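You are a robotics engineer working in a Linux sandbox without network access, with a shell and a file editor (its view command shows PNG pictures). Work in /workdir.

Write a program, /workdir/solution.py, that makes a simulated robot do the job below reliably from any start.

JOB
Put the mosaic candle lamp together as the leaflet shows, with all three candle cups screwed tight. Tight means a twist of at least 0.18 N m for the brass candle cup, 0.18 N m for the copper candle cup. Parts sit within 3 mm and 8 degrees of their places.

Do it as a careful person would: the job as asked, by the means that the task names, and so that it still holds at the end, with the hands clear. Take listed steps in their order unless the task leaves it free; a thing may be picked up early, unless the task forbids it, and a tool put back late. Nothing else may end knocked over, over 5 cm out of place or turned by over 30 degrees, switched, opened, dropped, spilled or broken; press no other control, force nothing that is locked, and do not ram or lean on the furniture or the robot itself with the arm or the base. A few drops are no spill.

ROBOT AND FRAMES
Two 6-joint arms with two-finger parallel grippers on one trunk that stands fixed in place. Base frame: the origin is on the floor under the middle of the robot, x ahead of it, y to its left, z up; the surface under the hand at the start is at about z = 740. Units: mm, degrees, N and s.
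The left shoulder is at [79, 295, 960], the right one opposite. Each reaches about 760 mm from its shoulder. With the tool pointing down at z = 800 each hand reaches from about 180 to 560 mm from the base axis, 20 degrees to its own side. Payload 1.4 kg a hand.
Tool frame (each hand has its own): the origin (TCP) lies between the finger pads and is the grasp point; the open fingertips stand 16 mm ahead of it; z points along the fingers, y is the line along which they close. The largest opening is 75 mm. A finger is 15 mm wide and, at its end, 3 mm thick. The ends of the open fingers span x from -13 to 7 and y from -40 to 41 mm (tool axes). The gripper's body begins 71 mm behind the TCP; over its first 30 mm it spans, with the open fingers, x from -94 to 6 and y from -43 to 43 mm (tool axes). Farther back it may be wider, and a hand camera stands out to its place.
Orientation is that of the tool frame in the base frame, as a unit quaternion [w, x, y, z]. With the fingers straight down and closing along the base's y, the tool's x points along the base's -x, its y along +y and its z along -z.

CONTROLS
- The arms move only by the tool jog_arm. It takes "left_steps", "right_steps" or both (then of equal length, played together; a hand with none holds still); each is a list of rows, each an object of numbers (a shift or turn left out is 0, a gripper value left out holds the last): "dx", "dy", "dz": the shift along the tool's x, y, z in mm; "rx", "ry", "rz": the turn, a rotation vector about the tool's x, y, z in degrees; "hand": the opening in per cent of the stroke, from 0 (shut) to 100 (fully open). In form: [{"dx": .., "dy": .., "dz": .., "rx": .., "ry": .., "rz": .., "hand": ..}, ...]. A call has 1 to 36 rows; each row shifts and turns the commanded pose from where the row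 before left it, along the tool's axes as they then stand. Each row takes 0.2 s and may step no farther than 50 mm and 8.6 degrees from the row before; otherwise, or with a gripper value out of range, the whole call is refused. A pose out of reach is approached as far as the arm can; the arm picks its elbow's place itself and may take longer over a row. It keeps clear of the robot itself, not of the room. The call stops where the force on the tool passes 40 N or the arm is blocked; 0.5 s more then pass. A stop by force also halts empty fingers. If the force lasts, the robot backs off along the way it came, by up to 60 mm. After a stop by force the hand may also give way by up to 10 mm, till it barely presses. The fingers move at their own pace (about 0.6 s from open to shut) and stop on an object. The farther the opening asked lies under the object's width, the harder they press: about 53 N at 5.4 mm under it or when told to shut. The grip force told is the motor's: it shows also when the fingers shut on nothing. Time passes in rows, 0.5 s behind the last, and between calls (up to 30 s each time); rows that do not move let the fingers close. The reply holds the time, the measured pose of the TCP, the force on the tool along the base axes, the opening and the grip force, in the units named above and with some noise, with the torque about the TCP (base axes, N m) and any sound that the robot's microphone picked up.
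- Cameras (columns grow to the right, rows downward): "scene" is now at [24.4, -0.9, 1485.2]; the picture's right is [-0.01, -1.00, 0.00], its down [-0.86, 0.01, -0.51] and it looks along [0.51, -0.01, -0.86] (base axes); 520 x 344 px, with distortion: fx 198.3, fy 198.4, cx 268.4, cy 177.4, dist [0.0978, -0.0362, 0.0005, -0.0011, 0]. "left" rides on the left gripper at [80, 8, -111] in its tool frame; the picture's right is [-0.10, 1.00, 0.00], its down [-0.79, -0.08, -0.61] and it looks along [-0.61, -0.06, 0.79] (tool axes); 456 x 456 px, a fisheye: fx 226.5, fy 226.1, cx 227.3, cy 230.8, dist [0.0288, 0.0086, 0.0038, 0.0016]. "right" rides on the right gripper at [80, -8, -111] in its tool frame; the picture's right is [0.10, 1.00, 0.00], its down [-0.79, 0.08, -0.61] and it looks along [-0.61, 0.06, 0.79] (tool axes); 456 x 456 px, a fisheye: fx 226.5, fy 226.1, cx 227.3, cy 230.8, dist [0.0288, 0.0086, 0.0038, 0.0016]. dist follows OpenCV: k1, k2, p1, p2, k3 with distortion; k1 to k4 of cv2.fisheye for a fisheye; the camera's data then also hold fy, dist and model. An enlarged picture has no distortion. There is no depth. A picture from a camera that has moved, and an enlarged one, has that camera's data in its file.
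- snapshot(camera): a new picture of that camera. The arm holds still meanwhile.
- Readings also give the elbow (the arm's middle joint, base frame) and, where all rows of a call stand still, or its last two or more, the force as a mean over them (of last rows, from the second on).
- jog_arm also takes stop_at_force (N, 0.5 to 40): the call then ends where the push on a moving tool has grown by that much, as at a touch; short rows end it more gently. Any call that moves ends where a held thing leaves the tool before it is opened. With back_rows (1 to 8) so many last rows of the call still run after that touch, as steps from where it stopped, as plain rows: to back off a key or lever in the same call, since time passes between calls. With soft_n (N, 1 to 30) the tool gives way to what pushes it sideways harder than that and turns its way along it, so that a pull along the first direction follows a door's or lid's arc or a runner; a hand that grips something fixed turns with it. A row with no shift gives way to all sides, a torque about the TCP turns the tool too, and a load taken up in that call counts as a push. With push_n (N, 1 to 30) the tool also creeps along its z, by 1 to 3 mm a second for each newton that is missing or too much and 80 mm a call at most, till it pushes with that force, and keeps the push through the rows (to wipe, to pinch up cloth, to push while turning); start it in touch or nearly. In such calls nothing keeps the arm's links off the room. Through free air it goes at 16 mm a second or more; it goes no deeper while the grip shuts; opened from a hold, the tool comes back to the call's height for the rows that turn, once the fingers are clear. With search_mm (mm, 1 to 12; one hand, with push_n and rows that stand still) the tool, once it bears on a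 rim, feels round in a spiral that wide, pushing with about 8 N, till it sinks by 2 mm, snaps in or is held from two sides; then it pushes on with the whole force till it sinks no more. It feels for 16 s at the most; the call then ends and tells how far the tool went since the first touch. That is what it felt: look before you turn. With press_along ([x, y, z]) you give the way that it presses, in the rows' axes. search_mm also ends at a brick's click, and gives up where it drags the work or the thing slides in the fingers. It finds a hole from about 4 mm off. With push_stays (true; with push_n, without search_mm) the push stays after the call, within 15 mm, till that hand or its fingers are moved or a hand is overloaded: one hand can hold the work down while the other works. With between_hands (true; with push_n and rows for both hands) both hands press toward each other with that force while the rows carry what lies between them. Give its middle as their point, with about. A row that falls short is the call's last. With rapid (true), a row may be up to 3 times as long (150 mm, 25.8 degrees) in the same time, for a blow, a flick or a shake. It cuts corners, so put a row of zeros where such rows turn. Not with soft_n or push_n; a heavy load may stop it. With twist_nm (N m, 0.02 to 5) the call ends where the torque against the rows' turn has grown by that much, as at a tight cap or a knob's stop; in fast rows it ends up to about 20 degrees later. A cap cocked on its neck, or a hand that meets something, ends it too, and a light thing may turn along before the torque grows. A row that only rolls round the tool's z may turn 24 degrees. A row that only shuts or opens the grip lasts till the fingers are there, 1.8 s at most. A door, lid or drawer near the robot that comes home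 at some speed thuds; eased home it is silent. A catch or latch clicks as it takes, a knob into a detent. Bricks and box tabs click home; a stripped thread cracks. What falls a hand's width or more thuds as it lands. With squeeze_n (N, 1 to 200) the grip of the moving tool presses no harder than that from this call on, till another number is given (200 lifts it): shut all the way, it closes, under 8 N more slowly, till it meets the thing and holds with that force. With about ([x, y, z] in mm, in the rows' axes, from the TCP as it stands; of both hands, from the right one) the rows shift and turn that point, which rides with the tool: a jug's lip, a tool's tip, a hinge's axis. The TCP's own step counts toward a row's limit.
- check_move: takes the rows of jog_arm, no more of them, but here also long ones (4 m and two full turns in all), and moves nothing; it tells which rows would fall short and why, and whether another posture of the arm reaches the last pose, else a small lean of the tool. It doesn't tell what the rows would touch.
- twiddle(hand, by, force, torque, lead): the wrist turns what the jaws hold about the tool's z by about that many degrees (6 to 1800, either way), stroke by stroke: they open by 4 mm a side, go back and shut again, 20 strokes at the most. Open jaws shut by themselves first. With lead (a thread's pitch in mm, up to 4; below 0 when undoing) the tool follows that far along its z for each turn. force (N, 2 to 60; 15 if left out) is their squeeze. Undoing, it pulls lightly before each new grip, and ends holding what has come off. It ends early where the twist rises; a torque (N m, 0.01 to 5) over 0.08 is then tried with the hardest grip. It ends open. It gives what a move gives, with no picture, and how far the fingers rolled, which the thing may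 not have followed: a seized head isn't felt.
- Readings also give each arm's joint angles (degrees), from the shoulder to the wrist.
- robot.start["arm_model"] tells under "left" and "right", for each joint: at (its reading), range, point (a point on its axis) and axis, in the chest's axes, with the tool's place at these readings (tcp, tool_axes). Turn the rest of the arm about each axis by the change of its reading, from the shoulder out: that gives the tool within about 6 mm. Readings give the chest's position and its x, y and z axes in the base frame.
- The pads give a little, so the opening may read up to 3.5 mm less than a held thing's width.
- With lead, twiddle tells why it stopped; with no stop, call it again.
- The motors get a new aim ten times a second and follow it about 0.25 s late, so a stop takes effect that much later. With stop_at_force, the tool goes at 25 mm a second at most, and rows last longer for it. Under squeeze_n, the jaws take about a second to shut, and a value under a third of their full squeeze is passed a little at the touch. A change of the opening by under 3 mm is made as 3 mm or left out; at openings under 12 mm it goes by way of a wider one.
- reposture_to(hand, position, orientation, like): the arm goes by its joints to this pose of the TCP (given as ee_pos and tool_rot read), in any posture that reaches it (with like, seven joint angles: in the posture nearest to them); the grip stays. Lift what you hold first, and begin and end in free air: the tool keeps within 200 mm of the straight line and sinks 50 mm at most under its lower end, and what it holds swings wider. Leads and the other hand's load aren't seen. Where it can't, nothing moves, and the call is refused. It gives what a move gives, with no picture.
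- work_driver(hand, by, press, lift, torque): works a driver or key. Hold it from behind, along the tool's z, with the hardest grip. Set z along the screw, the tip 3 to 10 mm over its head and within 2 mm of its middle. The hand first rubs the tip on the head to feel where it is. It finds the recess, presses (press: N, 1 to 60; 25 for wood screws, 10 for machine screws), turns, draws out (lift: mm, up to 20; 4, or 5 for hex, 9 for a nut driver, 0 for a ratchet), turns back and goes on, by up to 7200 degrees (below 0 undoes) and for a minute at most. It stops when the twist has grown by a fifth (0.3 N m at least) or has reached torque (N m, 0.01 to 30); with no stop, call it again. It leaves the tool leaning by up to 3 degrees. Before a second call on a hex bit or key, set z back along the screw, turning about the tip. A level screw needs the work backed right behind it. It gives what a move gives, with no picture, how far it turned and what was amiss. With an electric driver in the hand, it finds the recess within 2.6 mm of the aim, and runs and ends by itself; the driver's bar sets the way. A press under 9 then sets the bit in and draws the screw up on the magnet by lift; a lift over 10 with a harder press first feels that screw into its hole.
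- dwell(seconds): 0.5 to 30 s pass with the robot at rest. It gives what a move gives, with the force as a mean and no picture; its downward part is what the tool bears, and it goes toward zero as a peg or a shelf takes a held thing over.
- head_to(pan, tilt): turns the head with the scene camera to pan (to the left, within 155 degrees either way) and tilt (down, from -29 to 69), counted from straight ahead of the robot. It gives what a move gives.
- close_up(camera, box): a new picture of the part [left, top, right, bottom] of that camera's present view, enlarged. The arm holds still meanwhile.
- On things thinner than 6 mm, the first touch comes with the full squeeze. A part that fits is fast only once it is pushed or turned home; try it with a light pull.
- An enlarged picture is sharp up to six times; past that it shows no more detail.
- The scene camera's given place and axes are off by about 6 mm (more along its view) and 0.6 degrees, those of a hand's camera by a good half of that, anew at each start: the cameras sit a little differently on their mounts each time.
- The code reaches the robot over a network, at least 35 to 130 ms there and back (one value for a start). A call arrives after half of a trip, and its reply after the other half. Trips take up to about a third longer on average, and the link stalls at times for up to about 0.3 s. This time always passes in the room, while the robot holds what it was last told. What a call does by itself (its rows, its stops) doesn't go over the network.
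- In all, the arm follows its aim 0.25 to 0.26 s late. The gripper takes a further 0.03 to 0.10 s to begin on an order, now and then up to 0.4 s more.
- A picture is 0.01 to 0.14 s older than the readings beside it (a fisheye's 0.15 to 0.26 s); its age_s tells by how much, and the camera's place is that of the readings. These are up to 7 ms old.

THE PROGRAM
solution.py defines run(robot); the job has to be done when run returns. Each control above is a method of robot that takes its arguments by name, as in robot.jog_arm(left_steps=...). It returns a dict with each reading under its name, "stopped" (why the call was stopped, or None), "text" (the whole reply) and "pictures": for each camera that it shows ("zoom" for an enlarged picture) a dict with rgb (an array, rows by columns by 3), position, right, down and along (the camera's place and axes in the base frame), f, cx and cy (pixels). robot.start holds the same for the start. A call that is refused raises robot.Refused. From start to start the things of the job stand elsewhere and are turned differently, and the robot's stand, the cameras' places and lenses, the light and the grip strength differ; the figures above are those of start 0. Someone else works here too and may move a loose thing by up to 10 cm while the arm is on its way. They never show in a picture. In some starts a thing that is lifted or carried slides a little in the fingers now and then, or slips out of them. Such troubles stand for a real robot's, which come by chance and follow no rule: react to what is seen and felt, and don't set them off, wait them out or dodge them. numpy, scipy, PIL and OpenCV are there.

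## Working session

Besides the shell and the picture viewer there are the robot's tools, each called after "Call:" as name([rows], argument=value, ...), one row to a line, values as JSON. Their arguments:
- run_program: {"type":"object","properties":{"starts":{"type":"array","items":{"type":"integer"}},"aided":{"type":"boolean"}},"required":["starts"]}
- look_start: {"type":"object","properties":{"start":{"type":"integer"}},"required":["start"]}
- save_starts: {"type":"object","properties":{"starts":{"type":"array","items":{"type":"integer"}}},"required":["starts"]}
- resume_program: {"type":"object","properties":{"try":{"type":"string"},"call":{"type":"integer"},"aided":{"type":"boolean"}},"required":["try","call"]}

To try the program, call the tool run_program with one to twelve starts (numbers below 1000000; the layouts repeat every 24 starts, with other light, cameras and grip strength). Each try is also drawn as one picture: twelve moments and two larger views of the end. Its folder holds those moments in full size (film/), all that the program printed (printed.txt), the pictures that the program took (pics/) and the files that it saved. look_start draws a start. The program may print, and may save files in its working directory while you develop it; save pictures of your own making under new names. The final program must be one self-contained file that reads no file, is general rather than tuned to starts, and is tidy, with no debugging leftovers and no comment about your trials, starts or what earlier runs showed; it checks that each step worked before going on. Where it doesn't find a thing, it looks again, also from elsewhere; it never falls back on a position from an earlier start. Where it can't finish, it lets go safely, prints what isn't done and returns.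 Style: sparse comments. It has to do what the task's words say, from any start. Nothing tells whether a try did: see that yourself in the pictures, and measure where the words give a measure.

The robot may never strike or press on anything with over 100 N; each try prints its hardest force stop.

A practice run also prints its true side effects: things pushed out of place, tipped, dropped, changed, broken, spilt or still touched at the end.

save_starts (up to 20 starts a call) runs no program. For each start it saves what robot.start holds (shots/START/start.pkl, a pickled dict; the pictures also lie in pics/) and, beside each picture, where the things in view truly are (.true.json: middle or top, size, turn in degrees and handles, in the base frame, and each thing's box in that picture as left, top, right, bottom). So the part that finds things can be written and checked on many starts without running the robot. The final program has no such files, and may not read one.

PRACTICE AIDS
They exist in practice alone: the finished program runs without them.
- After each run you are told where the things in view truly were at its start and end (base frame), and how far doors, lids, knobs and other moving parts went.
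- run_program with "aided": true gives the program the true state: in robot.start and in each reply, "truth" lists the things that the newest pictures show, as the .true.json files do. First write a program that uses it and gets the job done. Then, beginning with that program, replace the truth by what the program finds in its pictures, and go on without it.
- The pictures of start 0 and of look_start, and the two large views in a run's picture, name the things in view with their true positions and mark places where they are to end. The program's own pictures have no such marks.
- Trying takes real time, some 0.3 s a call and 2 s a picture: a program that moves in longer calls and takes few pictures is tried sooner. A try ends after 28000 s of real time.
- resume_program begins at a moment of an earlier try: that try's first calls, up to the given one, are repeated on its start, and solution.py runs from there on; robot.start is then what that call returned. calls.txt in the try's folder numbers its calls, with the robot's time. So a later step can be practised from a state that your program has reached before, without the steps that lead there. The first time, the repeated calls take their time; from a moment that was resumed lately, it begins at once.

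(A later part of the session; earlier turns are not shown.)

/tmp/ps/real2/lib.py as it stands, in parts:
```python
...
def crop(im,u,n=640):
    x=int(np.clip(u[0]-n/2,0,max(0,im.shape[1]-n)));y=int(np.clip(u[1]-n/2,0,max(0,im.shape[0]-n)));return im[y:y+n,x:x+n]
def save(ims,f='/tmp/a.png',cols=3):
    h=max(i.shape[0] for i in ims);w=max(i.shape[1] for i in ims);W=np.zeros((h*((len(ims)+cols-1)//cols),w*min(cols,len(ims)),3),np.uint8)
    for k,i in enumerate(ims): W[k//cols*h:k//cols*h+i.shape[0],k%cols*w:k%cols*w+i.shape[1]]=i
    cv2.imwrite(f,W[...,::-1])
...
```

Call:
run_program(starts=[1147,1151,1119,1121,1124,1125,1104,1108,1110,1113], aided=false)

```text
start 1147: the program ran to its end; ended at 2139 s after 1463 calls; force stops 0; side effects: none; picture: runs/057_start1147/film.png
truly, at the start (base frame, mm): lamp foot middle [660.0, -174.0, 826.0], turned 3.0 degrees; brass bell middle [552.0, 353.0, 753.0], turned 41.0 degrees; painted ball middle [480.0, 219.0, 762.0], turned -69.0 degrees; arm bar middle [660.0, 199.0, 752.0], turned -84.0 degrees; brass column middle [402.0, 25.0, 762.0], turned 3.0 degrees; drip pan middle [440.0, 114.0, 746.0], turned 167.0 degrees; short candle middle [380.0, -48.0, 761.0], turned 65.0 degrees; blue mosaic shade middle [310.0, -19.0, 780.0], turned -165.0 degrees; drip pan middle [544.0, 15.0, 746.0], turned -108.0 degrees; short candle middle [423.0, -44.0, 761.0], turned -39.0 degrees; blue mosaic shade middle [520.0, -102.0, 780.0], turned -66.0 degrees; drip pan middle [392.0, 316.0, 746.0], turned 61.0 degrees; short candle middle [611.0, -323.0, 761.0], turned -93.0 degrees; red mosaic shade middle [445.0, -312.0, 780.0], turned -162.0 degrees; brass candle cup middle [405.0, -238.0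, 754.0], turned 160.0 degrees; brass candle cup middle [539.0, -319.0, 754.0], turned -158.0 degrees
truly, at the end (base frame, mm): lamp foot middle [328.0, -68.0, 826.0], turned 27.0 degrees; brass bell middle [328.0, -69.0, 785.0], turned 22.0 degrees; painted ball middle [328.0, -69.0, 820.0], turned -102.0 degrees; arm bar middle [328.0, -68.0, 854.0], turned 118.0 degrees; brass column middle [328.0, -68.0, 876.0], turned -13.0 degrees; drip pan middle [328.0, -68.0, 905.0], turned 97.0 degrees; short candle middle [283.0, 16.0, 895.0], turned 171.0 degrees; blue mosaic shade middle [283.0, 17.0, 898.0], turned 101.0 degrees; drip pan middle [372.0, -152.0, 860.0], turned -118.0 degrees; short candle middle [327.0, -68.0, 940.0], turned -53.0 degrees; blue mosaic shade middle [374.0, -153.0, 898.0], turned -69.0 degrees; drip pan middle [283.0, 16.0, 860.0], turned -70.0 degrees; short candle middle [372.0, -152.0, 895.0], turned -106.0 degrees; red mosaic shade middle [329.0, -67.0, 943.0], turned -103.0 degrees
Trying again: the brass bell is not where it was.
The brass cup is tight at 0.47 N m.
The brass cup is tight at 0.43 N m.
The copper cup is tight at 0.43 N m.
The lamp is put together and its three cups are tight.

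start 1151: the program ran to its end; ended at 2102 s after 1528 calls; force stops 0; side effects: none; picture: runs/057_start1151/film.png
truly, at the start (base frame, mm): lamp foot middle [487.0, -252.0, 826.0], turned -130.0 degrees; brass bell middle [278.0, -206.0, 753.0], turned -159.0 degrees; painted ball middle [384.0, -119.0, 762.0], turned 148.0 degrees; arm bar middle [677.0, 10.0, 752.0], turned -43.0 degrees; brass column middle [642.0, -333.0, 762.0], turned 131.0 degrees; drip pan middle [724.0, 81.0, 746.0], turned -77.0 degrees; short candle middle [436.0, -708.0, 761.0], turned 21.0 degrees; blue mosaic shade middle [498.0, -488.0, 780.0], turned -29.0 degrees; drip pan middle [603.0, -170.0, 746.0], turned -120.0 degrees; short candle middle [189.0, -209.0, 761.0], turned 93.0 degrees; blue mosaic shade middle [334.0, -533.0, 780.0], turned 77.0 degrees; drip pan middle [451.0, 36.0, 746.0], turned -13.0 degrees; short candle middle [354.0, -447.0, 761.0], turned -168.0 degrees; red mosaic shade middle [331.0, -374.0, 780.0], turned 76.0 degrees; brass candle cup middle [174.0, -469.0, 754.0], turned 147.0 degrees; brass candle cup middle [247.0, -287.0, 754.0], turned -88.0 degrees
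truly, at the end (base frame, mm): lamp foot middle [282.0, -34.0, 826.0], turned 180.0 degrees; brass bell middle [281.0, -33.0, 785.0], turned 53.0 degrees; painted ball middle [282.0, -33.0, 820.0], turned -19.0 degrees; arm bar middle [282.0, -34.0, 854.0], turned 89.0 degrees; brass column middle [282.0, -33.0, 876.0], turned -162.0 degrees; drip pan middle [285.0, 61.0, 860.0], turned -168.0 degrees; short candle middle [280.0, -129.0, 895.0], turned 111.0 degrees; blue mosaic shade middle [285.0, 62.0, 898.0], turned 139.0 degrees; drip pan middle [280.0, -128.0, 860.0], turned -179.0 degrees; short candle middle [285.0, 61.0, 895.0], turned 38.0 degrees; blue mosaic shade middle [281.0, -128.0, 898.0], turned 101.0 degrees; drip pan middle [281.0, -34.0, 905.0], turned -37.0 degrees; short candle middle [281.0, -34.0, 940.0], turned -48.0 degrees; red mosaic shade middle [282.0, -33.0, 943.0], turned -154.0 degrees; brass candle cup middle [280.0, -129.0, 875.0], turned -156.0 degrees; brass candle cup middle [284.0, 61.0, 875.0], turned 61.0 degrees
The brass cup is tight at 0.41 N m.
Trying again: the brass cup has slipped.
The brass cup has fallen out of the hand.
Trying again: the brass cup lies otherwise than it seemed.
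The brass cup is tight at 0.42 N m.
The copper cup is tight at 0.42 N m.
Trying again: something has been moved.
The lamp is put together and its three cups are tight.

start 1119: the program ran to its end; ended at 1990 s after 1324 calls; force stops 0; side effects: none; picture: runs/057_start1119/film.png
truly, at the start (base frame, mm): lamp foot middle [550.0, -70.0, 826.0], turned -90.0 degrees; brass bell middle [452.0, 87.0, 753.0], turned 113.0 degrees; painted ball middle [416.0, 181.0, 762.0], turned -80.0 degrees; arm bar middle [531.0, 184.0, 752.0], turned -93.0 degrees; brass column middle [529.0, -175.0, 762.0], turned 98.0 degrees; drip pan middle [314.0, 260.0, 746.0], turned 3.0 degrees; short candle middle [460.0, -435.0, 761.0], turned -9.0 degrees; blue mosaic shade middle [627.0, -251.0, 780.0], turned -179.0 degrees; drip pan middle [694.0, -70.0, 746.0], turned -52.0 degrees; short candle middle [387.0, -17.0, 761.0], turned -144.0 degrees; blue mosaic shade middle [708.0, -164.0, 780.0], turned 11.0 degrees; drip pan middle [574.0, 374.0, 746.0], turned -157.0 degrees; short candle middle [431.0, -122.0, 761.0], turned 138.0 degrees; red mosaic shade middle [621.0, -444.0, 780.0], turned -139.0 degrees; brass candle cup middle [375.0, -193.0, 754.0], turned -173.0 degrees; brass candle cup middle [558.0, -291.0, 754.0], turned 42.0 degrees
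truly, at the end (base frame, mm): lamp foot middle [328.0, 28.0, 826.0], turned -61.0 degrees; brass bell middle [328.0, 28.0, 785.0], turned 141.0 degrees; painted ball middle [329.0, 28.0, 820.0], turned -131.0 degrees; arm bar middle [328.0, 28.0, 854.0], turned 121.0 degrees; brass column middle [329.0, 28.0, 876.0], turned 169.0 degrees; drip pan middle [328.0, 28.0, 905.0], turned -44.0 degrees; short candle middle [377.0, -53.0, 895.0], turned -10.0 degrees; blue mosaic shade middle [378.0, -53.0, 898.0], turned -99.0 degrees; drip pan middle [377.0, -54.0, 860.0], turned 11.0 degrees; short candle middle [280.0, 109.0, 895.0], turned -87.0 degrees; blue mosaic shade middle [282.0, 111.0, 898.0], turned 11.0 degrees; drip pan middle [280.0, 110.0, 860.0], turned 134.0 degrees; short candle middle [328.0, 28.0, 940.0], turned 128.0 degrees; red mosaic shade middle [329.0, 30.0, 943.0], turned -31.0 degrees
Trying again: the brass cup has slipped.
The brass cup has fallen out of the hand.
The brass cup is tight at 0.47 N m.
The brass cup is tight at 0.48 N m.
The copper cup is tight at 0.39 N m.
The lamp is put together and its three cups are tight.

start 1121: the program ran to its end; ended at 2010 s after 1374 calls; force stops 0; side effects: none; picture: runs/057_start1121/film.png
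truly, at the start (base frame, mm): lamp foot middle [500.0, -74.0, 826.0], turned -93.0 degrees; brass bell middle [375.0, 22.0, 753.0], turned -63.0 degrees; painted ball middle [500.0, 92.0, 762.0], turned -41.0 degrees; arm bar middle [633.0, 172.0, 752.0], turned -100.0 degrees; brass column middle [610.0, -38.0, 762.0], turned -20.0 degrees; drip pan middle [245.0, 184.0, 746.0], turned -18.0 degrees; short candle middle [512.0, -530.0, 761.0], turned -173.0 degrees; blue mosaic shade middle [724.0, -63.0, 780.0], turned -125.0 degrees; drip pan middle [395.0, 188.0, 746.0], turned 33.0 degrees; short candle middle [447.0, -239.0, 761.0], turned -25.0 degrees; blue mosaic shade middle [568.0, -278.0, 780.0], turned -10.0 degrees; drip pan middle [545.0, 353.0, 746.0], turned -14.0 degrees; short candle middle [609.0, -178.0, 761.0], turned 159.0 degrees; red mosaic shade middle [517.0, -418.0, 780.0], turned -62.0 degrees; brass candle cup middle [330.0, -201.0, 754.0], turned -20.0 degrees; brass candle cup middle [360.0, -134.0, 754.0], turned -150.0 degrees
truly, at the end (base frame, mm): lamp foot middle [281.0, 26.0, 826.0], turned -46.0 degrees; brass bell middle [281.0, 27.0, 785.0], turned 170.0 degrees; painted ball middle [280.0, 26.0, 820.0], turned 147.0 degrees; arm bar middle [281.0, 26.0, 854.0], turned 134.0 degrees; brass column middle [281.0, 26.0, 876.0], turned -62.0 degrees; drip pan middle [347.0, -41.0, 860.0], turned -22.0 degrees; short candle middle [347.0, -41.0, 895.0], turned -128.0 degrees; blue mosaic shade middle [215.0, 93.0, 898.0], turned 0.0 degrees; drip pan middle [281.0, 27.0, 905.0], turned 67.0 degrees; short candle middle [281.0, 26.0, 940.0], turned 39.0 degrees; blue mosaic shade middle [348.0, -41.0, 898.0], turned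 34.0 degrees; drip pan middle [215.0, 94.0, 860.0], turned -38.0 degrees; short candle middle [214.0, 94.0, 895.0], turned -118.0 degrees; red mosaic shade middle [282.0, 27.0, 943.0], turned -58.0 degrees; brass candle cup middle [347.0, -41.0, 875.0], turned 55.0 degrees; brass candle cup middle [214.0, 94.0, 875.0], turned -96.0 degrees
Trying again: the brass cup lies otherwise than it seemed.
The brass cup is tight at 0.42 N m.
The brass cup is tight at 0.42 N m.
The copper cup is tight at 0.39 N m.
The lamp is put together and its three cups are tight.

start 1124: the program ran to its end; ended at 2045 s after 1442 calls; force stops 0; side effects: none; picture: runs/057_start1124/film.png
truly, at the start (base frame, mm): lamp foot middle [733.0, -63.0, 826.0], turned -25.0 degrees; brass bell middle [507.0, 45.0, 753.0], turned 39.0 degrees; painted ball middle [415.0, 74.0, 762.0], turned 93.0 degrees; arm bar middle [471.0, 244.0, 752.0], turned 106.0 degrees; brass column middle [565.0, 332.0, 762.0], turned -87.0 degrees; drip pan middle [233.0, 188.0, 746.0], turned -59.0 degrees; short candle middle [325.0, -17.0, 761.0], turned 22.0 degrees; blue mosaic shade middle [538.0, -112.0, 780.0], turned 2.0 degrees; drip pan middle [397.0, 444.0, 746.0], turned 63.0 degrees; short candle middle [368.0, -252.0, 761.0], turned 118.0 degrees; blue mosaic shade middle [467.0, -226.0, 780.0], turned 65.0 degrees; drip pan middle [563.0, 457.0, 746.0], turned 60.0 degrees; short candle middle [605.0, 2.0, 761.0], turned 71.0 degrees; red mosaic shade middle [308.0, -179.0, 780.0], turned 130.0 degrees; brass candle cup middle [597.0, -217.0, 754.0], turned 50.0 degrees; brass candle cup middle [370.0, 17.0, 754.0], turned -3.0 degrees
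truly, at the end (base frame, mm): lamp foot middle [289.0, -89.0, 826.0], turned 4.0 degrees; brass bell middle [289.0, -88.0, 785.0], turned 13.0 degrees; painted ball middle [290.0, -89.0, 820.0], turned 78.0 degrees; arm bar middle [289.0, -89.0, 854.0], turned 95.0 degrees; brass column middle [289.0, -88.0, 876.0], turned 156.0 degrees; drip pan middle [298.0, -183.0, 860.0], turned -94.0 degrees; short candle middle [298.0, -183.0, 895.0], turned -31.0 degrees; blue mosaic shade middle [299.0, -182.0, 898.0], turned 136.0 degrees; drip pan middle [290.0, -88.0, 905.0], turned 42.0 degrees; short candle middle [290.0, -89.0, 940.0], turned 172.0 degrees; blue mosaic shade middle [280.0, 6.0, 898.0], turned -141.0 degrees; drip pan middle [281.0, 6.0, 860.0], turned -74.0 degrees; short candle middle [280.0, 6.0, 895.0], turned -5.0 degrees; red mosaic shade middle [291.0, -88.0, 943.0], turned 33.0 degrees
The brass cup is tight at 0.46 N m.
The brass cup is tight at 0.44 N m.
The copper cup is tight at 0.49 N m.
Trying again: something has been moved.
The lamp is put together and its three cups are tight.

start 1125: the program ran to its end; ended at 2034 s after 1436 calls; force stops 0; side effects: none; picture: runs/057_start1125/film.png
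truly, at the start (base frame, mm): lamp foot middle [634.0, 32.0, 826.0], turned 122.0 degrees; brass bell middle [436.0, 169.0, 753.0], turned 15.0 degrees; painted ball middle [415.0, 437.0, 762.0], turned 42.0 degrees; arm bar middle [635.0, 283.0, 752.0], turned -99.0 degrees; brass column middle [347.0, 6.0, 762.0], turned -9.0 degrees; drip pan middle [257.0, 240.0, 746.0], turned 145.0 degrees; short candle middle [498.0, 8.0, 761.0], turned -167.0 degrees; blue mosaic shade middle [343.0, -136.0, 780.0], turned 110.0 degrees; drip pan middle [448.0, 291.0, 746.0], turned -168.0 degrees; short candle middle [500.0, 148.0, 761.0], turned 23.0 degrees; blue mosaic shade middle [510.0, -156.0, 780.0], turned -146.0 degrees; drip pan middle [304.0, 347.0, 746.0], turned -55.0 degrees; short candle middle [431.0, 26.0, 761.0], turned -143.0 degrees; red mosaic shade middle [598.0, -290.0, 780.0], turned 168.0 degrees; brass candle cup middle [427.0, -123.0, 754.0], turned -46.0 degrees; brass candle cup middle [378.0, -384.0, 754.0], turned 53.0 degrees
truly, at the end (base frame, mm): lamp foot middle [289.0, 55.0, 826.0], turned 165.0 degrees; brass bell middle [288.0, 55.0, 785.0], turned -157.0 degrees; painted ball middle [288.0, 55.0, 820.0], turned -11.0 degrees; arm bar middle [288.0, 55.0, 854.0], turned -104.0 degrees; brass column middle [288.0, 55.0, 876.0], turned 160.0 degrees; drip pan middle [265.0, -37.0, 860.0], turned 23.0 degrees; short candle middle [266.0, -37.0, 895.0], turned -48.0 degrees; blue mosaic shade middle [311.0, 146.0, 898.0], turned 146.0 degrees; drip pan middle [288.0, 55.0, 905.0], turned -175.0 degrees; short candle middle [289.0, 55.0, 940.0], turned -49.0 degrees; blue mosaic shade middle [266.0, -38.0, 898.0], turned -139.0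 degrees; drip pan middle [310.0, 147.0, 860.0], turned 63.0 degrees; short candle middle [311.0, 147.0, 895.0], turned 63.0 degrees; red mosaic shade middle [289.0, 56.0, 943.0], turned -104.0 degrees; brass candle cup middle [266.0, -37.0, 875.0], turned 115.0 degrees
Trying again: the brass bar has slipped.
The brass bar has fallen out of the hand.
Trying again: the brass pan is not where it was.
The brass cup is tight at 0.44 N m.
Trying again: the right arm was stopped (stopped in row 4 (right hand): the held thing left the tool; the commanded pose is now the measured one).
The brass cup has fallen out of the hand.
The brass cup is tight at 0.45 N m.
Trying again: the copper cup lies otherwise than it seemed.
The copper cup is tight at 0.39 N m.
The lamp is put together and its three cups are tight.

start 1104: the program ran to its end; ended at 2000 s after 1394 calls; force stops 0; side effects: none; picture: runs/057_start1104/film.png
truly, at the start (base frame, mm): lamp foot middle [551.0, 66.0, 826.0], turned 158.0 degrees; brass bell middle [315.0, 102.0, 753.0], turned -36.0 degrees; painted ball middle [444.0, 223.0, 762.0], turned 76.0 degrees; arm bar middle [638.0, 380.0, 752.0], turned 91.0 degrees; brass column middle [314.0, -72.0, 762.0], turned -115.0 degrees; drip pan middle [412.0, 447.0, 746.0], turned 72.0 degrees; short candle middle [414.0, -78.0, 761.0], turned -155.0 degrees; blue mosaic shade middle [577.0, -92.0, 780.0], turned 2.0 degrees; drip pan middle [262.0, 261.0, 746.0], turned 96.0 degrees; short candle middle [423.0, 157.0, 761.0], turned -99.0 degrees; blue mosaic shade middle [693.0, -252.0, 780.0], turned -42.0 degrees; drip pan middle [567.0, 275.0, 746.0], turned -1.0 degrees; short candle middle [382.0, -320.0, 761.0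], turned 63.0 degrees; red mosaic shade middle [491.0, -124.0, 780.0], turned -101.0 degrees; brass candle cup middle [672.0, -86.0, 754.0], turned 140.0 degrees; brass candle cup middle [673.0, -160.0, 754.0], turned 72.0 degrees
truly, at the end (base frame, mm): lamp foot middle [286.0, 0.0, 826.0], turned 112.0 degrees; brass bell middle [286.0, 0.0, 785.0], turned -51.0 degrees; painted ball middle [286.0, -1.0, 820.0], turned 44.0 degrees; arm bar middle [287.0, 0.0, 854.0], turned -66.0 degrees; brass column middle [287.0, 0.0, 876.0], turned -74.0 degrees; drip pan middle [249.0, 87.0, 860.0], turned -165.0 degrees; short candle middle [287.0, 0.0, 940.0], turned -143.0 degrees; blue mosaic shade middle [325.0, -87.0, 898.0], turned -15.0 degrees; drip pan middle [325.0, -87.0, 860.0], turned -39.0 degrees; short candle middle [249.0, 87.0, 895.0], turned -135.0 degrees; blue mosaic shade middle [249.0, 88.0, 898.0], turned -5.0 degrees; drip pan middle [287.0, 1.0, 905.0], turned -20.0 degrees; short candle middle [325.0, -87.0, 895.0], turned 38.0 degrees; red mosaic shade middle [287.0, 2.0, 943.0], turned -77.0 degrees; brass candle cup middle [249.0, 87.0, 875.0], turned -131.0 degrees; brass candle cup middle [325.0, -87.0, 875.0], turned -44.0 degrees
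Trying again: the brass cup lies otherwise than it seemed.
The brass cup is tight at 0.39 N m.
The brass cup is tight at 0.43 N m.
The copper cup is tight at 0.39 N m.
The lamp is put together and its three cups are tight.

start 1108: the program ran to its end; ended at 2129 s after 1489 calls; force stops 0; side effects: none; picture: runs/057_start1108/film.png
truly, at the start (base frame, mm): lamp foot middle [475.0, -76.0, 826.0], turned 7.0 degrees; brass bell middle [286.0, 381.0, 753.0], turned -37.0 degrees; painted ball middle [568.0, 309.0, 762.0], turned -14.0 degrees; arm bar middle [710.0, 36.0, 752.0], turned -79.0 degrees; brass column middle [431.0, 185.0, 762.0], turned -44.0 degrees; drip pan middle [420.0, 457.0, 746.0], turned -134.0 degrees; short candle middle [371.0, 87.0, 761.0], turned 34.0 degrees; blue mosaic shade middle [287.0, 23.0, 780.0], turned 14.0 degrees; drip pan middle [225.0, 135.0, 746.0], turned 104.0 degrees; short candle middle [594.0, -22.0, 761.0], turned 44.0 degrees; blue mosaic shade middle [552.0, -259.0, 780.0], turned -91.0 degrees; drip pan middle [598.0, 448.0, 746.0], turned -12.0 degrees; short candle middle [406.0, -321.0, 761.0], turned -51.0 degrees; red mosaic shade middle [781.0, -153.0, 780.0], turned -112.0 degrees; brass candle cup middle [637.0, 39.0, 754.0], turned 118.0 degrees; brass candle cup middle [389.0, -215.0, 754.0], turned -69.0 degrees
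truly, at the end (base frame, mm): lamp foot middle [287.0, -37.0, 826.0], turned 22.0 degrees; brass bell middle [287.0, -38.0, 785.0], turned -96.0 degrees; painted ball middle [287.0, -37.0, 820.0], turned -88.0 degrees; arm bar middle [287.0, -37.0, 854.0], turned -68.0 degrees; brass column middle [287.0, -37.0, 876.0], turned -33.0 degrees; drip pan middle [252.0, 51.0, 860.0], turned 177.0 degrees; short candle middle [252.0, 51.0, 895.0], turned -15.0 degrees; blue mosaic shade middle [252.0, 50.0, 898.0], turned -175.0 degrees; drip pan middle [322.0, -125.0, 860.0], turned 138.0 degrees; short candle middle [287.0, -37.0, 940.0], turned 127.0 degrees; blue mosaic shade middle [322.0, -125.0, 898.0], turned -59.0 degrees; drip pan middle [287.0, -38.0, 905.0], turned -35.0 degrees; short candle middle [322.0, -125.0, 895.0], turned -28.0 degrees; red mosaic shade middle [288.0, -38.0, 943.0], turned 141.0 degrees
Trying again: the painted ball is not where it was.
The brass cup is tight at 0.42 N m.
The brass cup is tight at 0.43 N m.
The copper cup is tight at 0.43 N m.
The lamp is put together and its three cups are tight.

start 1110: the program ran to its end; ended at 1985 s after 1426 calls; force stops 0; side effects: none; picture: runs/057_start1110/film.png
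truly, at the start (base frame, mm): lamp foot middle [486.0, -92.0, 826.0], turned 1.0 degrees; brass bell middle [335.0, -97.0, 753.0], turned -1.0 degrees; painted ball middle [451.0, 141.0, 762.0], turned -153.0 degrees; arm bar middle [256.0, 271.0, 752.0], turned 114.0 degrees; brass column middle [444.0, 364.0, 762.0], turned -109.0 degrees; drip pan middle [500.0, 263.0, 746.0], turned -177.0 degrees; short candle middle [746.0, -141.0, 761.0], turned 73.0 degrees; blue mosaic shade middle [653.0, -181.0, 780.0], turned 141.0 degrees; drip pan middle [594.0, 143.0, 746.0], turned -33.0 degrees; short candle middle [479.0, 28.0, 761.0], turned -6.0 degrees; blue mosaic shade middle [662.0, -458.0, 780.0], turned 9.0 degrees; drip pan middle [595.0, 281.0, 746.0], turned -49.0 degrees; short candle middle [405.0, -313.0, 761.0], turned 113.0 degrees; red mosaic shade middle [477.0, -233.0, 780.0], turned -103.0 degrees; brass candle cup middle [269.0, -378.0, 754.0], turned -22.0 degrees; brass candle cup middle [568.0, -202.0, 754.0], turned -76.0 degrees
truly, at the end (base frame, mm): lamp foot middle [286.0, 7.0, 826.0], turned 0.0 degrees; brass bell middle [286.0, 7.0, 785.0], turned -90.0 degrees; painted ball middle [285.0, 7.0, 820.0], turned -173.0 degrees; arm bar middle [286.0, 7.0, 854.0], turned 89.0 degrees; brass column middle [286.0, 7.0, 876.0], turned -129.0 degrees; drip pan middle [286.0, 8.0, 905.0], turned -152.0 degrees; short candle middle [286.0, 7.0, 940.0], turned -146.0 degrees; blue mosaic shade middle [288.0, 102.0, 898.0], turned 122.0 degrees; drip pan middle [285.0, -88.0, 860.0], turned -73.0 degrees; short candle middle [287.0, 101.0, 895.0], turned 172.0 degrees; blue mosaic shade middle [286.0, -87.0, 898.0], turned 117.0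 degrees; drip pan middle [288.0, 101.0, 860.0], turned -29.0 degrees; short candle middle [286.0, -88.0, 895.0], turned 121.0 degrees; red mosaic shade middle [287.0, 8.0, 943.0], turned -22.0 degrees; brass candle cup middle [287.0, 102.0, 875.0], turned 60.0 degrees
The brass cup is tight at 0.40 N m.
The brass cup is tight at 0.39 N m.
The copper cup is tight at 0.48 N m.
Trying again: the white candle is not where it was.
The lamp is put together and its three cups are tight.

start 1113: the program ran to its end; ended at 2134 s after 1402 calls; force stops 0; side effects: none; picture: runs/057_start1113/film.png
truly, at the start (base frame, mm): lamp foot middle [502.0, 68.0, 826.0], turned -92.0 degrees; brass bell middle [442.0, -106.0, 753.0], turned -115.0 degrees; painted ball middle [311.0, 68.0, 762.0], turned 147.0 degrees; arm bar middle [534.0, 197.0, 752.0], turned 169.0 degrees; brass column middle [615.0, -22.0, 762.0], turned 72.0 degrees; drip pan middle [395.0, 459.0, 746.0], turned 17.0 degrees; short candle middle [651.0, -258.0, 761.0], turned -99.0 degrees; blue mosaic shade middle [727.0, 59.0, 780.0], turned 43.0 degrees; drip pan middle [350.0, 216.0, 746.0], turned -129.0 degrees; short candle middle [576.0, -201.0, 761.0], turned -102.0 degrees; blue mosaic shade middle [727.0, -356.0, 780.0], turned -49.0 degrees; drip pan middle [566.0, 322.0, 746.0], turned -29.0 degrees; short candle middle [384.0, -197.0, 761.0], turned -85.0 degrees; red mosaic shade middle [704.0, -55.0, 780.0], turned -66.0 degrees; brass candle cup middle [629.0, -165.0, 754.0], turned 43.0 degrees; brass candle cup middle [356.0, -28.0, 754.0], turned -167.0 degrees
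truly, at the end (base frame, mm): lamp foot middle [289.0, -4.0, 826.0], turned -91.0 degrees; brass bell middle [289.0, -4.0, 785.0], turned -107.0 degrees; painted ball middle [289.0, -5.0, 820.0], turned 69.0 degrees; arm bar middle [289.0, -5.0, 854.0], turned 89.0 degrees; brass column middle [289.0, -5.0, 876.0], turned 27.0 degrees; drip pan middle [291.0, 90.0, 860.0], turned -48.0 degrees; short candle middle [287.0, -99.0, 895.0], turned -61.0 degrees; blue mosaic shade middle [291.0, 89.0, 898.0], turned 117.0 degrees; drip pan middle [288.0, -99.0, 860.0], turned -169.0 degrees; short candle middle [289.0, -4.0, 940.0], turned -132.0 degrees; blue mosaic shade middle [288.0, -100.0, 898.0], turned -47.0 degrees; drip pan middle [289.0, -4.0, 905.0], turned -29.0 degrees; short candle middle [290.0, 91.0, 895.0], turned -75.0 degrees; red mosaic shade middle [289.0, -4.0, 943.0], turned 6.0 degrees; brass candle cup middle [287.0, -100.0, 875.0], turned -88.0 degrees
Trying again: something has been moved.
Trying again: the brass cup is not where it was.
Trying again: there is less room round the brass cup than it seemed.
The brass cup is tight at 0.47 N m.
The brass cup is tight at 0.40 N m.
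The copper cup is tight at 0.49 N m.
The lamp is put together and its three cups are tight.
```

```bash
cd /workdir; cmp solution.py runs/057_start1113/solution.py && echo same; grep -c "fallen out" runs/057_*/printed.txt; python - <<'E'
from PIL import Image
import glob
F=sorted(glob.glob('/workdir/runs/057_*/film'))
W=Image.new('RGB',(5*320,2*300))
for k,d in enumerate(F):
    f=sorted(glob.glob(d+'/*'))
    f=[x for x in f if x.endswith(('png','jpg'))][-1]
    im=Image.open(f).convert('RGB');w,h=im.size
    W.paste(im.crop((int(w*.3),int(h*.35),int(w*.7),int(h*.9))).resize((320,300),Image.LANCZOS),(k%5*320,k//5*300))
    print(f,im.size)
W.save('/tmp/ends.png')
E
grep -n "#" solution.py | cut -c1-170
```

```text
same
runs/057_start1104/printed.txt:0
runs/057_start1108/printed.txt:0
runs/057_start1110/printed.txt:0
runs/057_start1113/printed.txt:0
runs/057_start1119/printed.txt:1
runs/057_start1121/printed.txt:0
runs/057_start1124/printed.txt:0
runs/057_start1125/printed.txt:2
runs/057_start1147/printed.txt:0
runs/057_start1151/printed.txt:1
/workdir/runs/057_start1104/film/11_2000s.png (640, 400)
/workdir/runs/057_start1108/film/11_2129s.png (640, 400)
/workdir/runs/057_start1110/film/11_1985s.png (640, 400)
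/workdir/runs/057_start1113/film/11_2134s.png (640, 400)
/workdir/runs/057_start1119/film/11_1990s.png (640, 400)
/workdir/runs/057_start1121/film/11_2010s.png (640, 400)
/workdir/runs/057_start1124/film/11_2045s.png (640, 400)
/workdir/runs/057_start1125/film/11_2034s.png (640, 400)
/workdir/runs/057_start1147/film/11_2139s.png (640, 400)
/workdir/runs/057_start1151/film/11_2102s.png (640, 400)
25:# ---------------------------------------------------------------- poses (4 x 4)
96:# ---------------------------------------------------------------- arm kinematics
146:# ---------------------------------------------------------------- shapes
280:# ---------------------------------------------------------------- fitting shapes to pictures
474:# ---------------------------------------------------------------- what is known of arms, cameras and things
476:# Per arm: joint offsets, sag of the two wrist joints, the arm's mount, the hand camera's mount.
528:# ---------------------------------------------------------------- arms and cameras
608:        # The readings are truest in the middle of the arm's own side of the table.
736:# ---------------------------------------------------------------- things, and looking at them
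837:# ---------------------------------------------------------------- finding things on the table
929:# Redness and greenness of the paints.
931:# Angles at which a part can rest, the usual one first.
1014:# ---------------------------------------------------------------- free space
1016:# Upright blocks with rounded corners: x, half length, half width, corner radius, bottom, top.
1029:# The robot's platform, shoulders and mast: x, y, heading, half length, half width, corner radius, bottom, top.
1131:# ---------------------------------------------------------------- choosing grips and places
1134:FAR_OUT = 600  # mm from the nearer shoulder, beyond which few grips are left
1135:TRAIL = 150.0  # a towed bar swings about a point this far behind the hand
1138:# Overturned parts that a hand cannot turn right round are let go at this lean and height, and settle on their base.
1140:# The leaflet's steps: part, colour, side of the lamp, height of its seat, height of what it has to pass over.
1146:# Per kind: height on the part, the point along the finger that meets it, and the width there.
1158:# Tilts of the hand with which a part may go onto the lamp: least, best, most.
1259:        # The robot keeps clear of itself by its readings, however far these are off.
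1584:# ---------------------------------------------------------------- keeping track of the things
1587:BERTH = [0, 0, 0, 0, 0, 20, 0, 20]  # widens blocks for a hand that only looks
1588:# Poses from which the left hand may look for parts that the head does not see: x, y, heading, tilt.
1816:# ---------------------------------------------------------------- picking up, setting down and sliding
1819:STUCK = 9  # N of pull: more than any one part weighs
2021:# ---------------------------------------------------------------- the job
2023:TIGHT = .38  # N m over the wrist's own friction: twice what is asked, as the reading is rough
2024:THREAD = 3.2  # how far over its seat a cup rests before it is turned
2025:BAR_PLAY = 5.3  # degrees that the bar can turn either way on the square rod
2116:            # The bar swings and see-saws on the rod, which can be measured once it bears a pan.
```

View /tmp/ends.png

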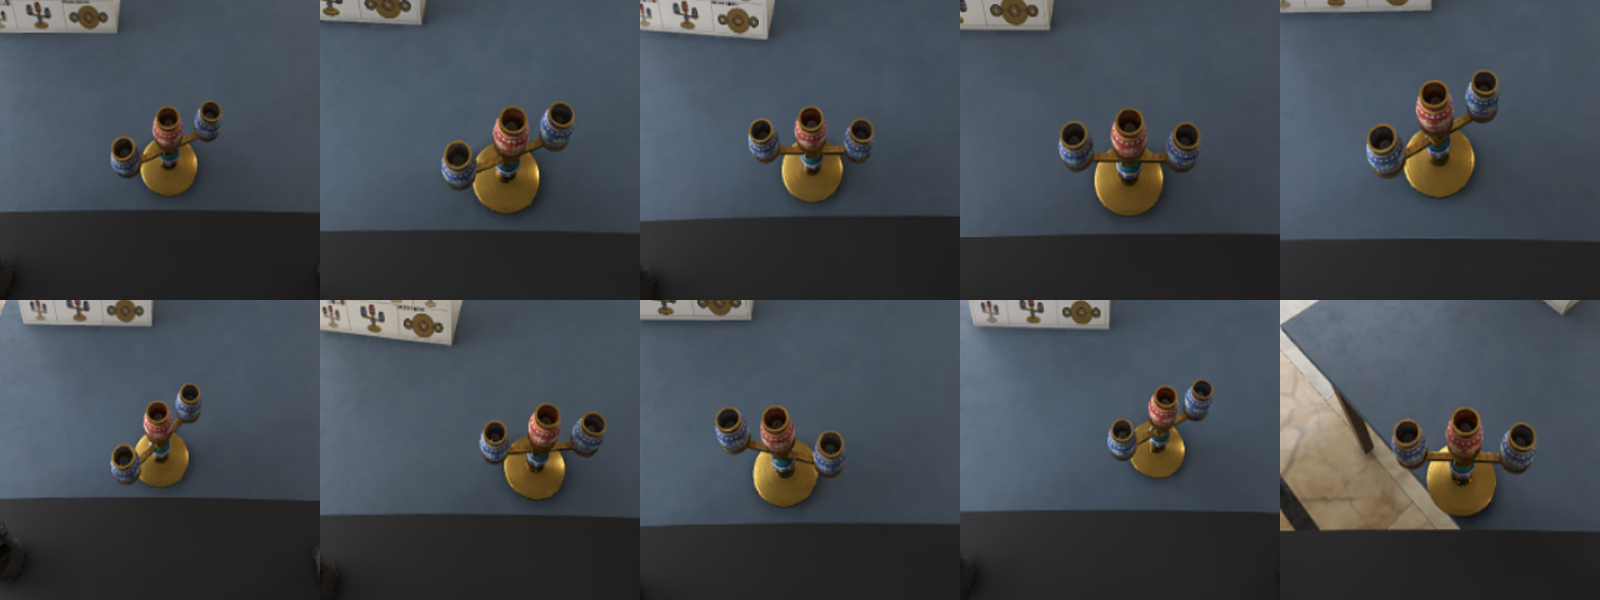

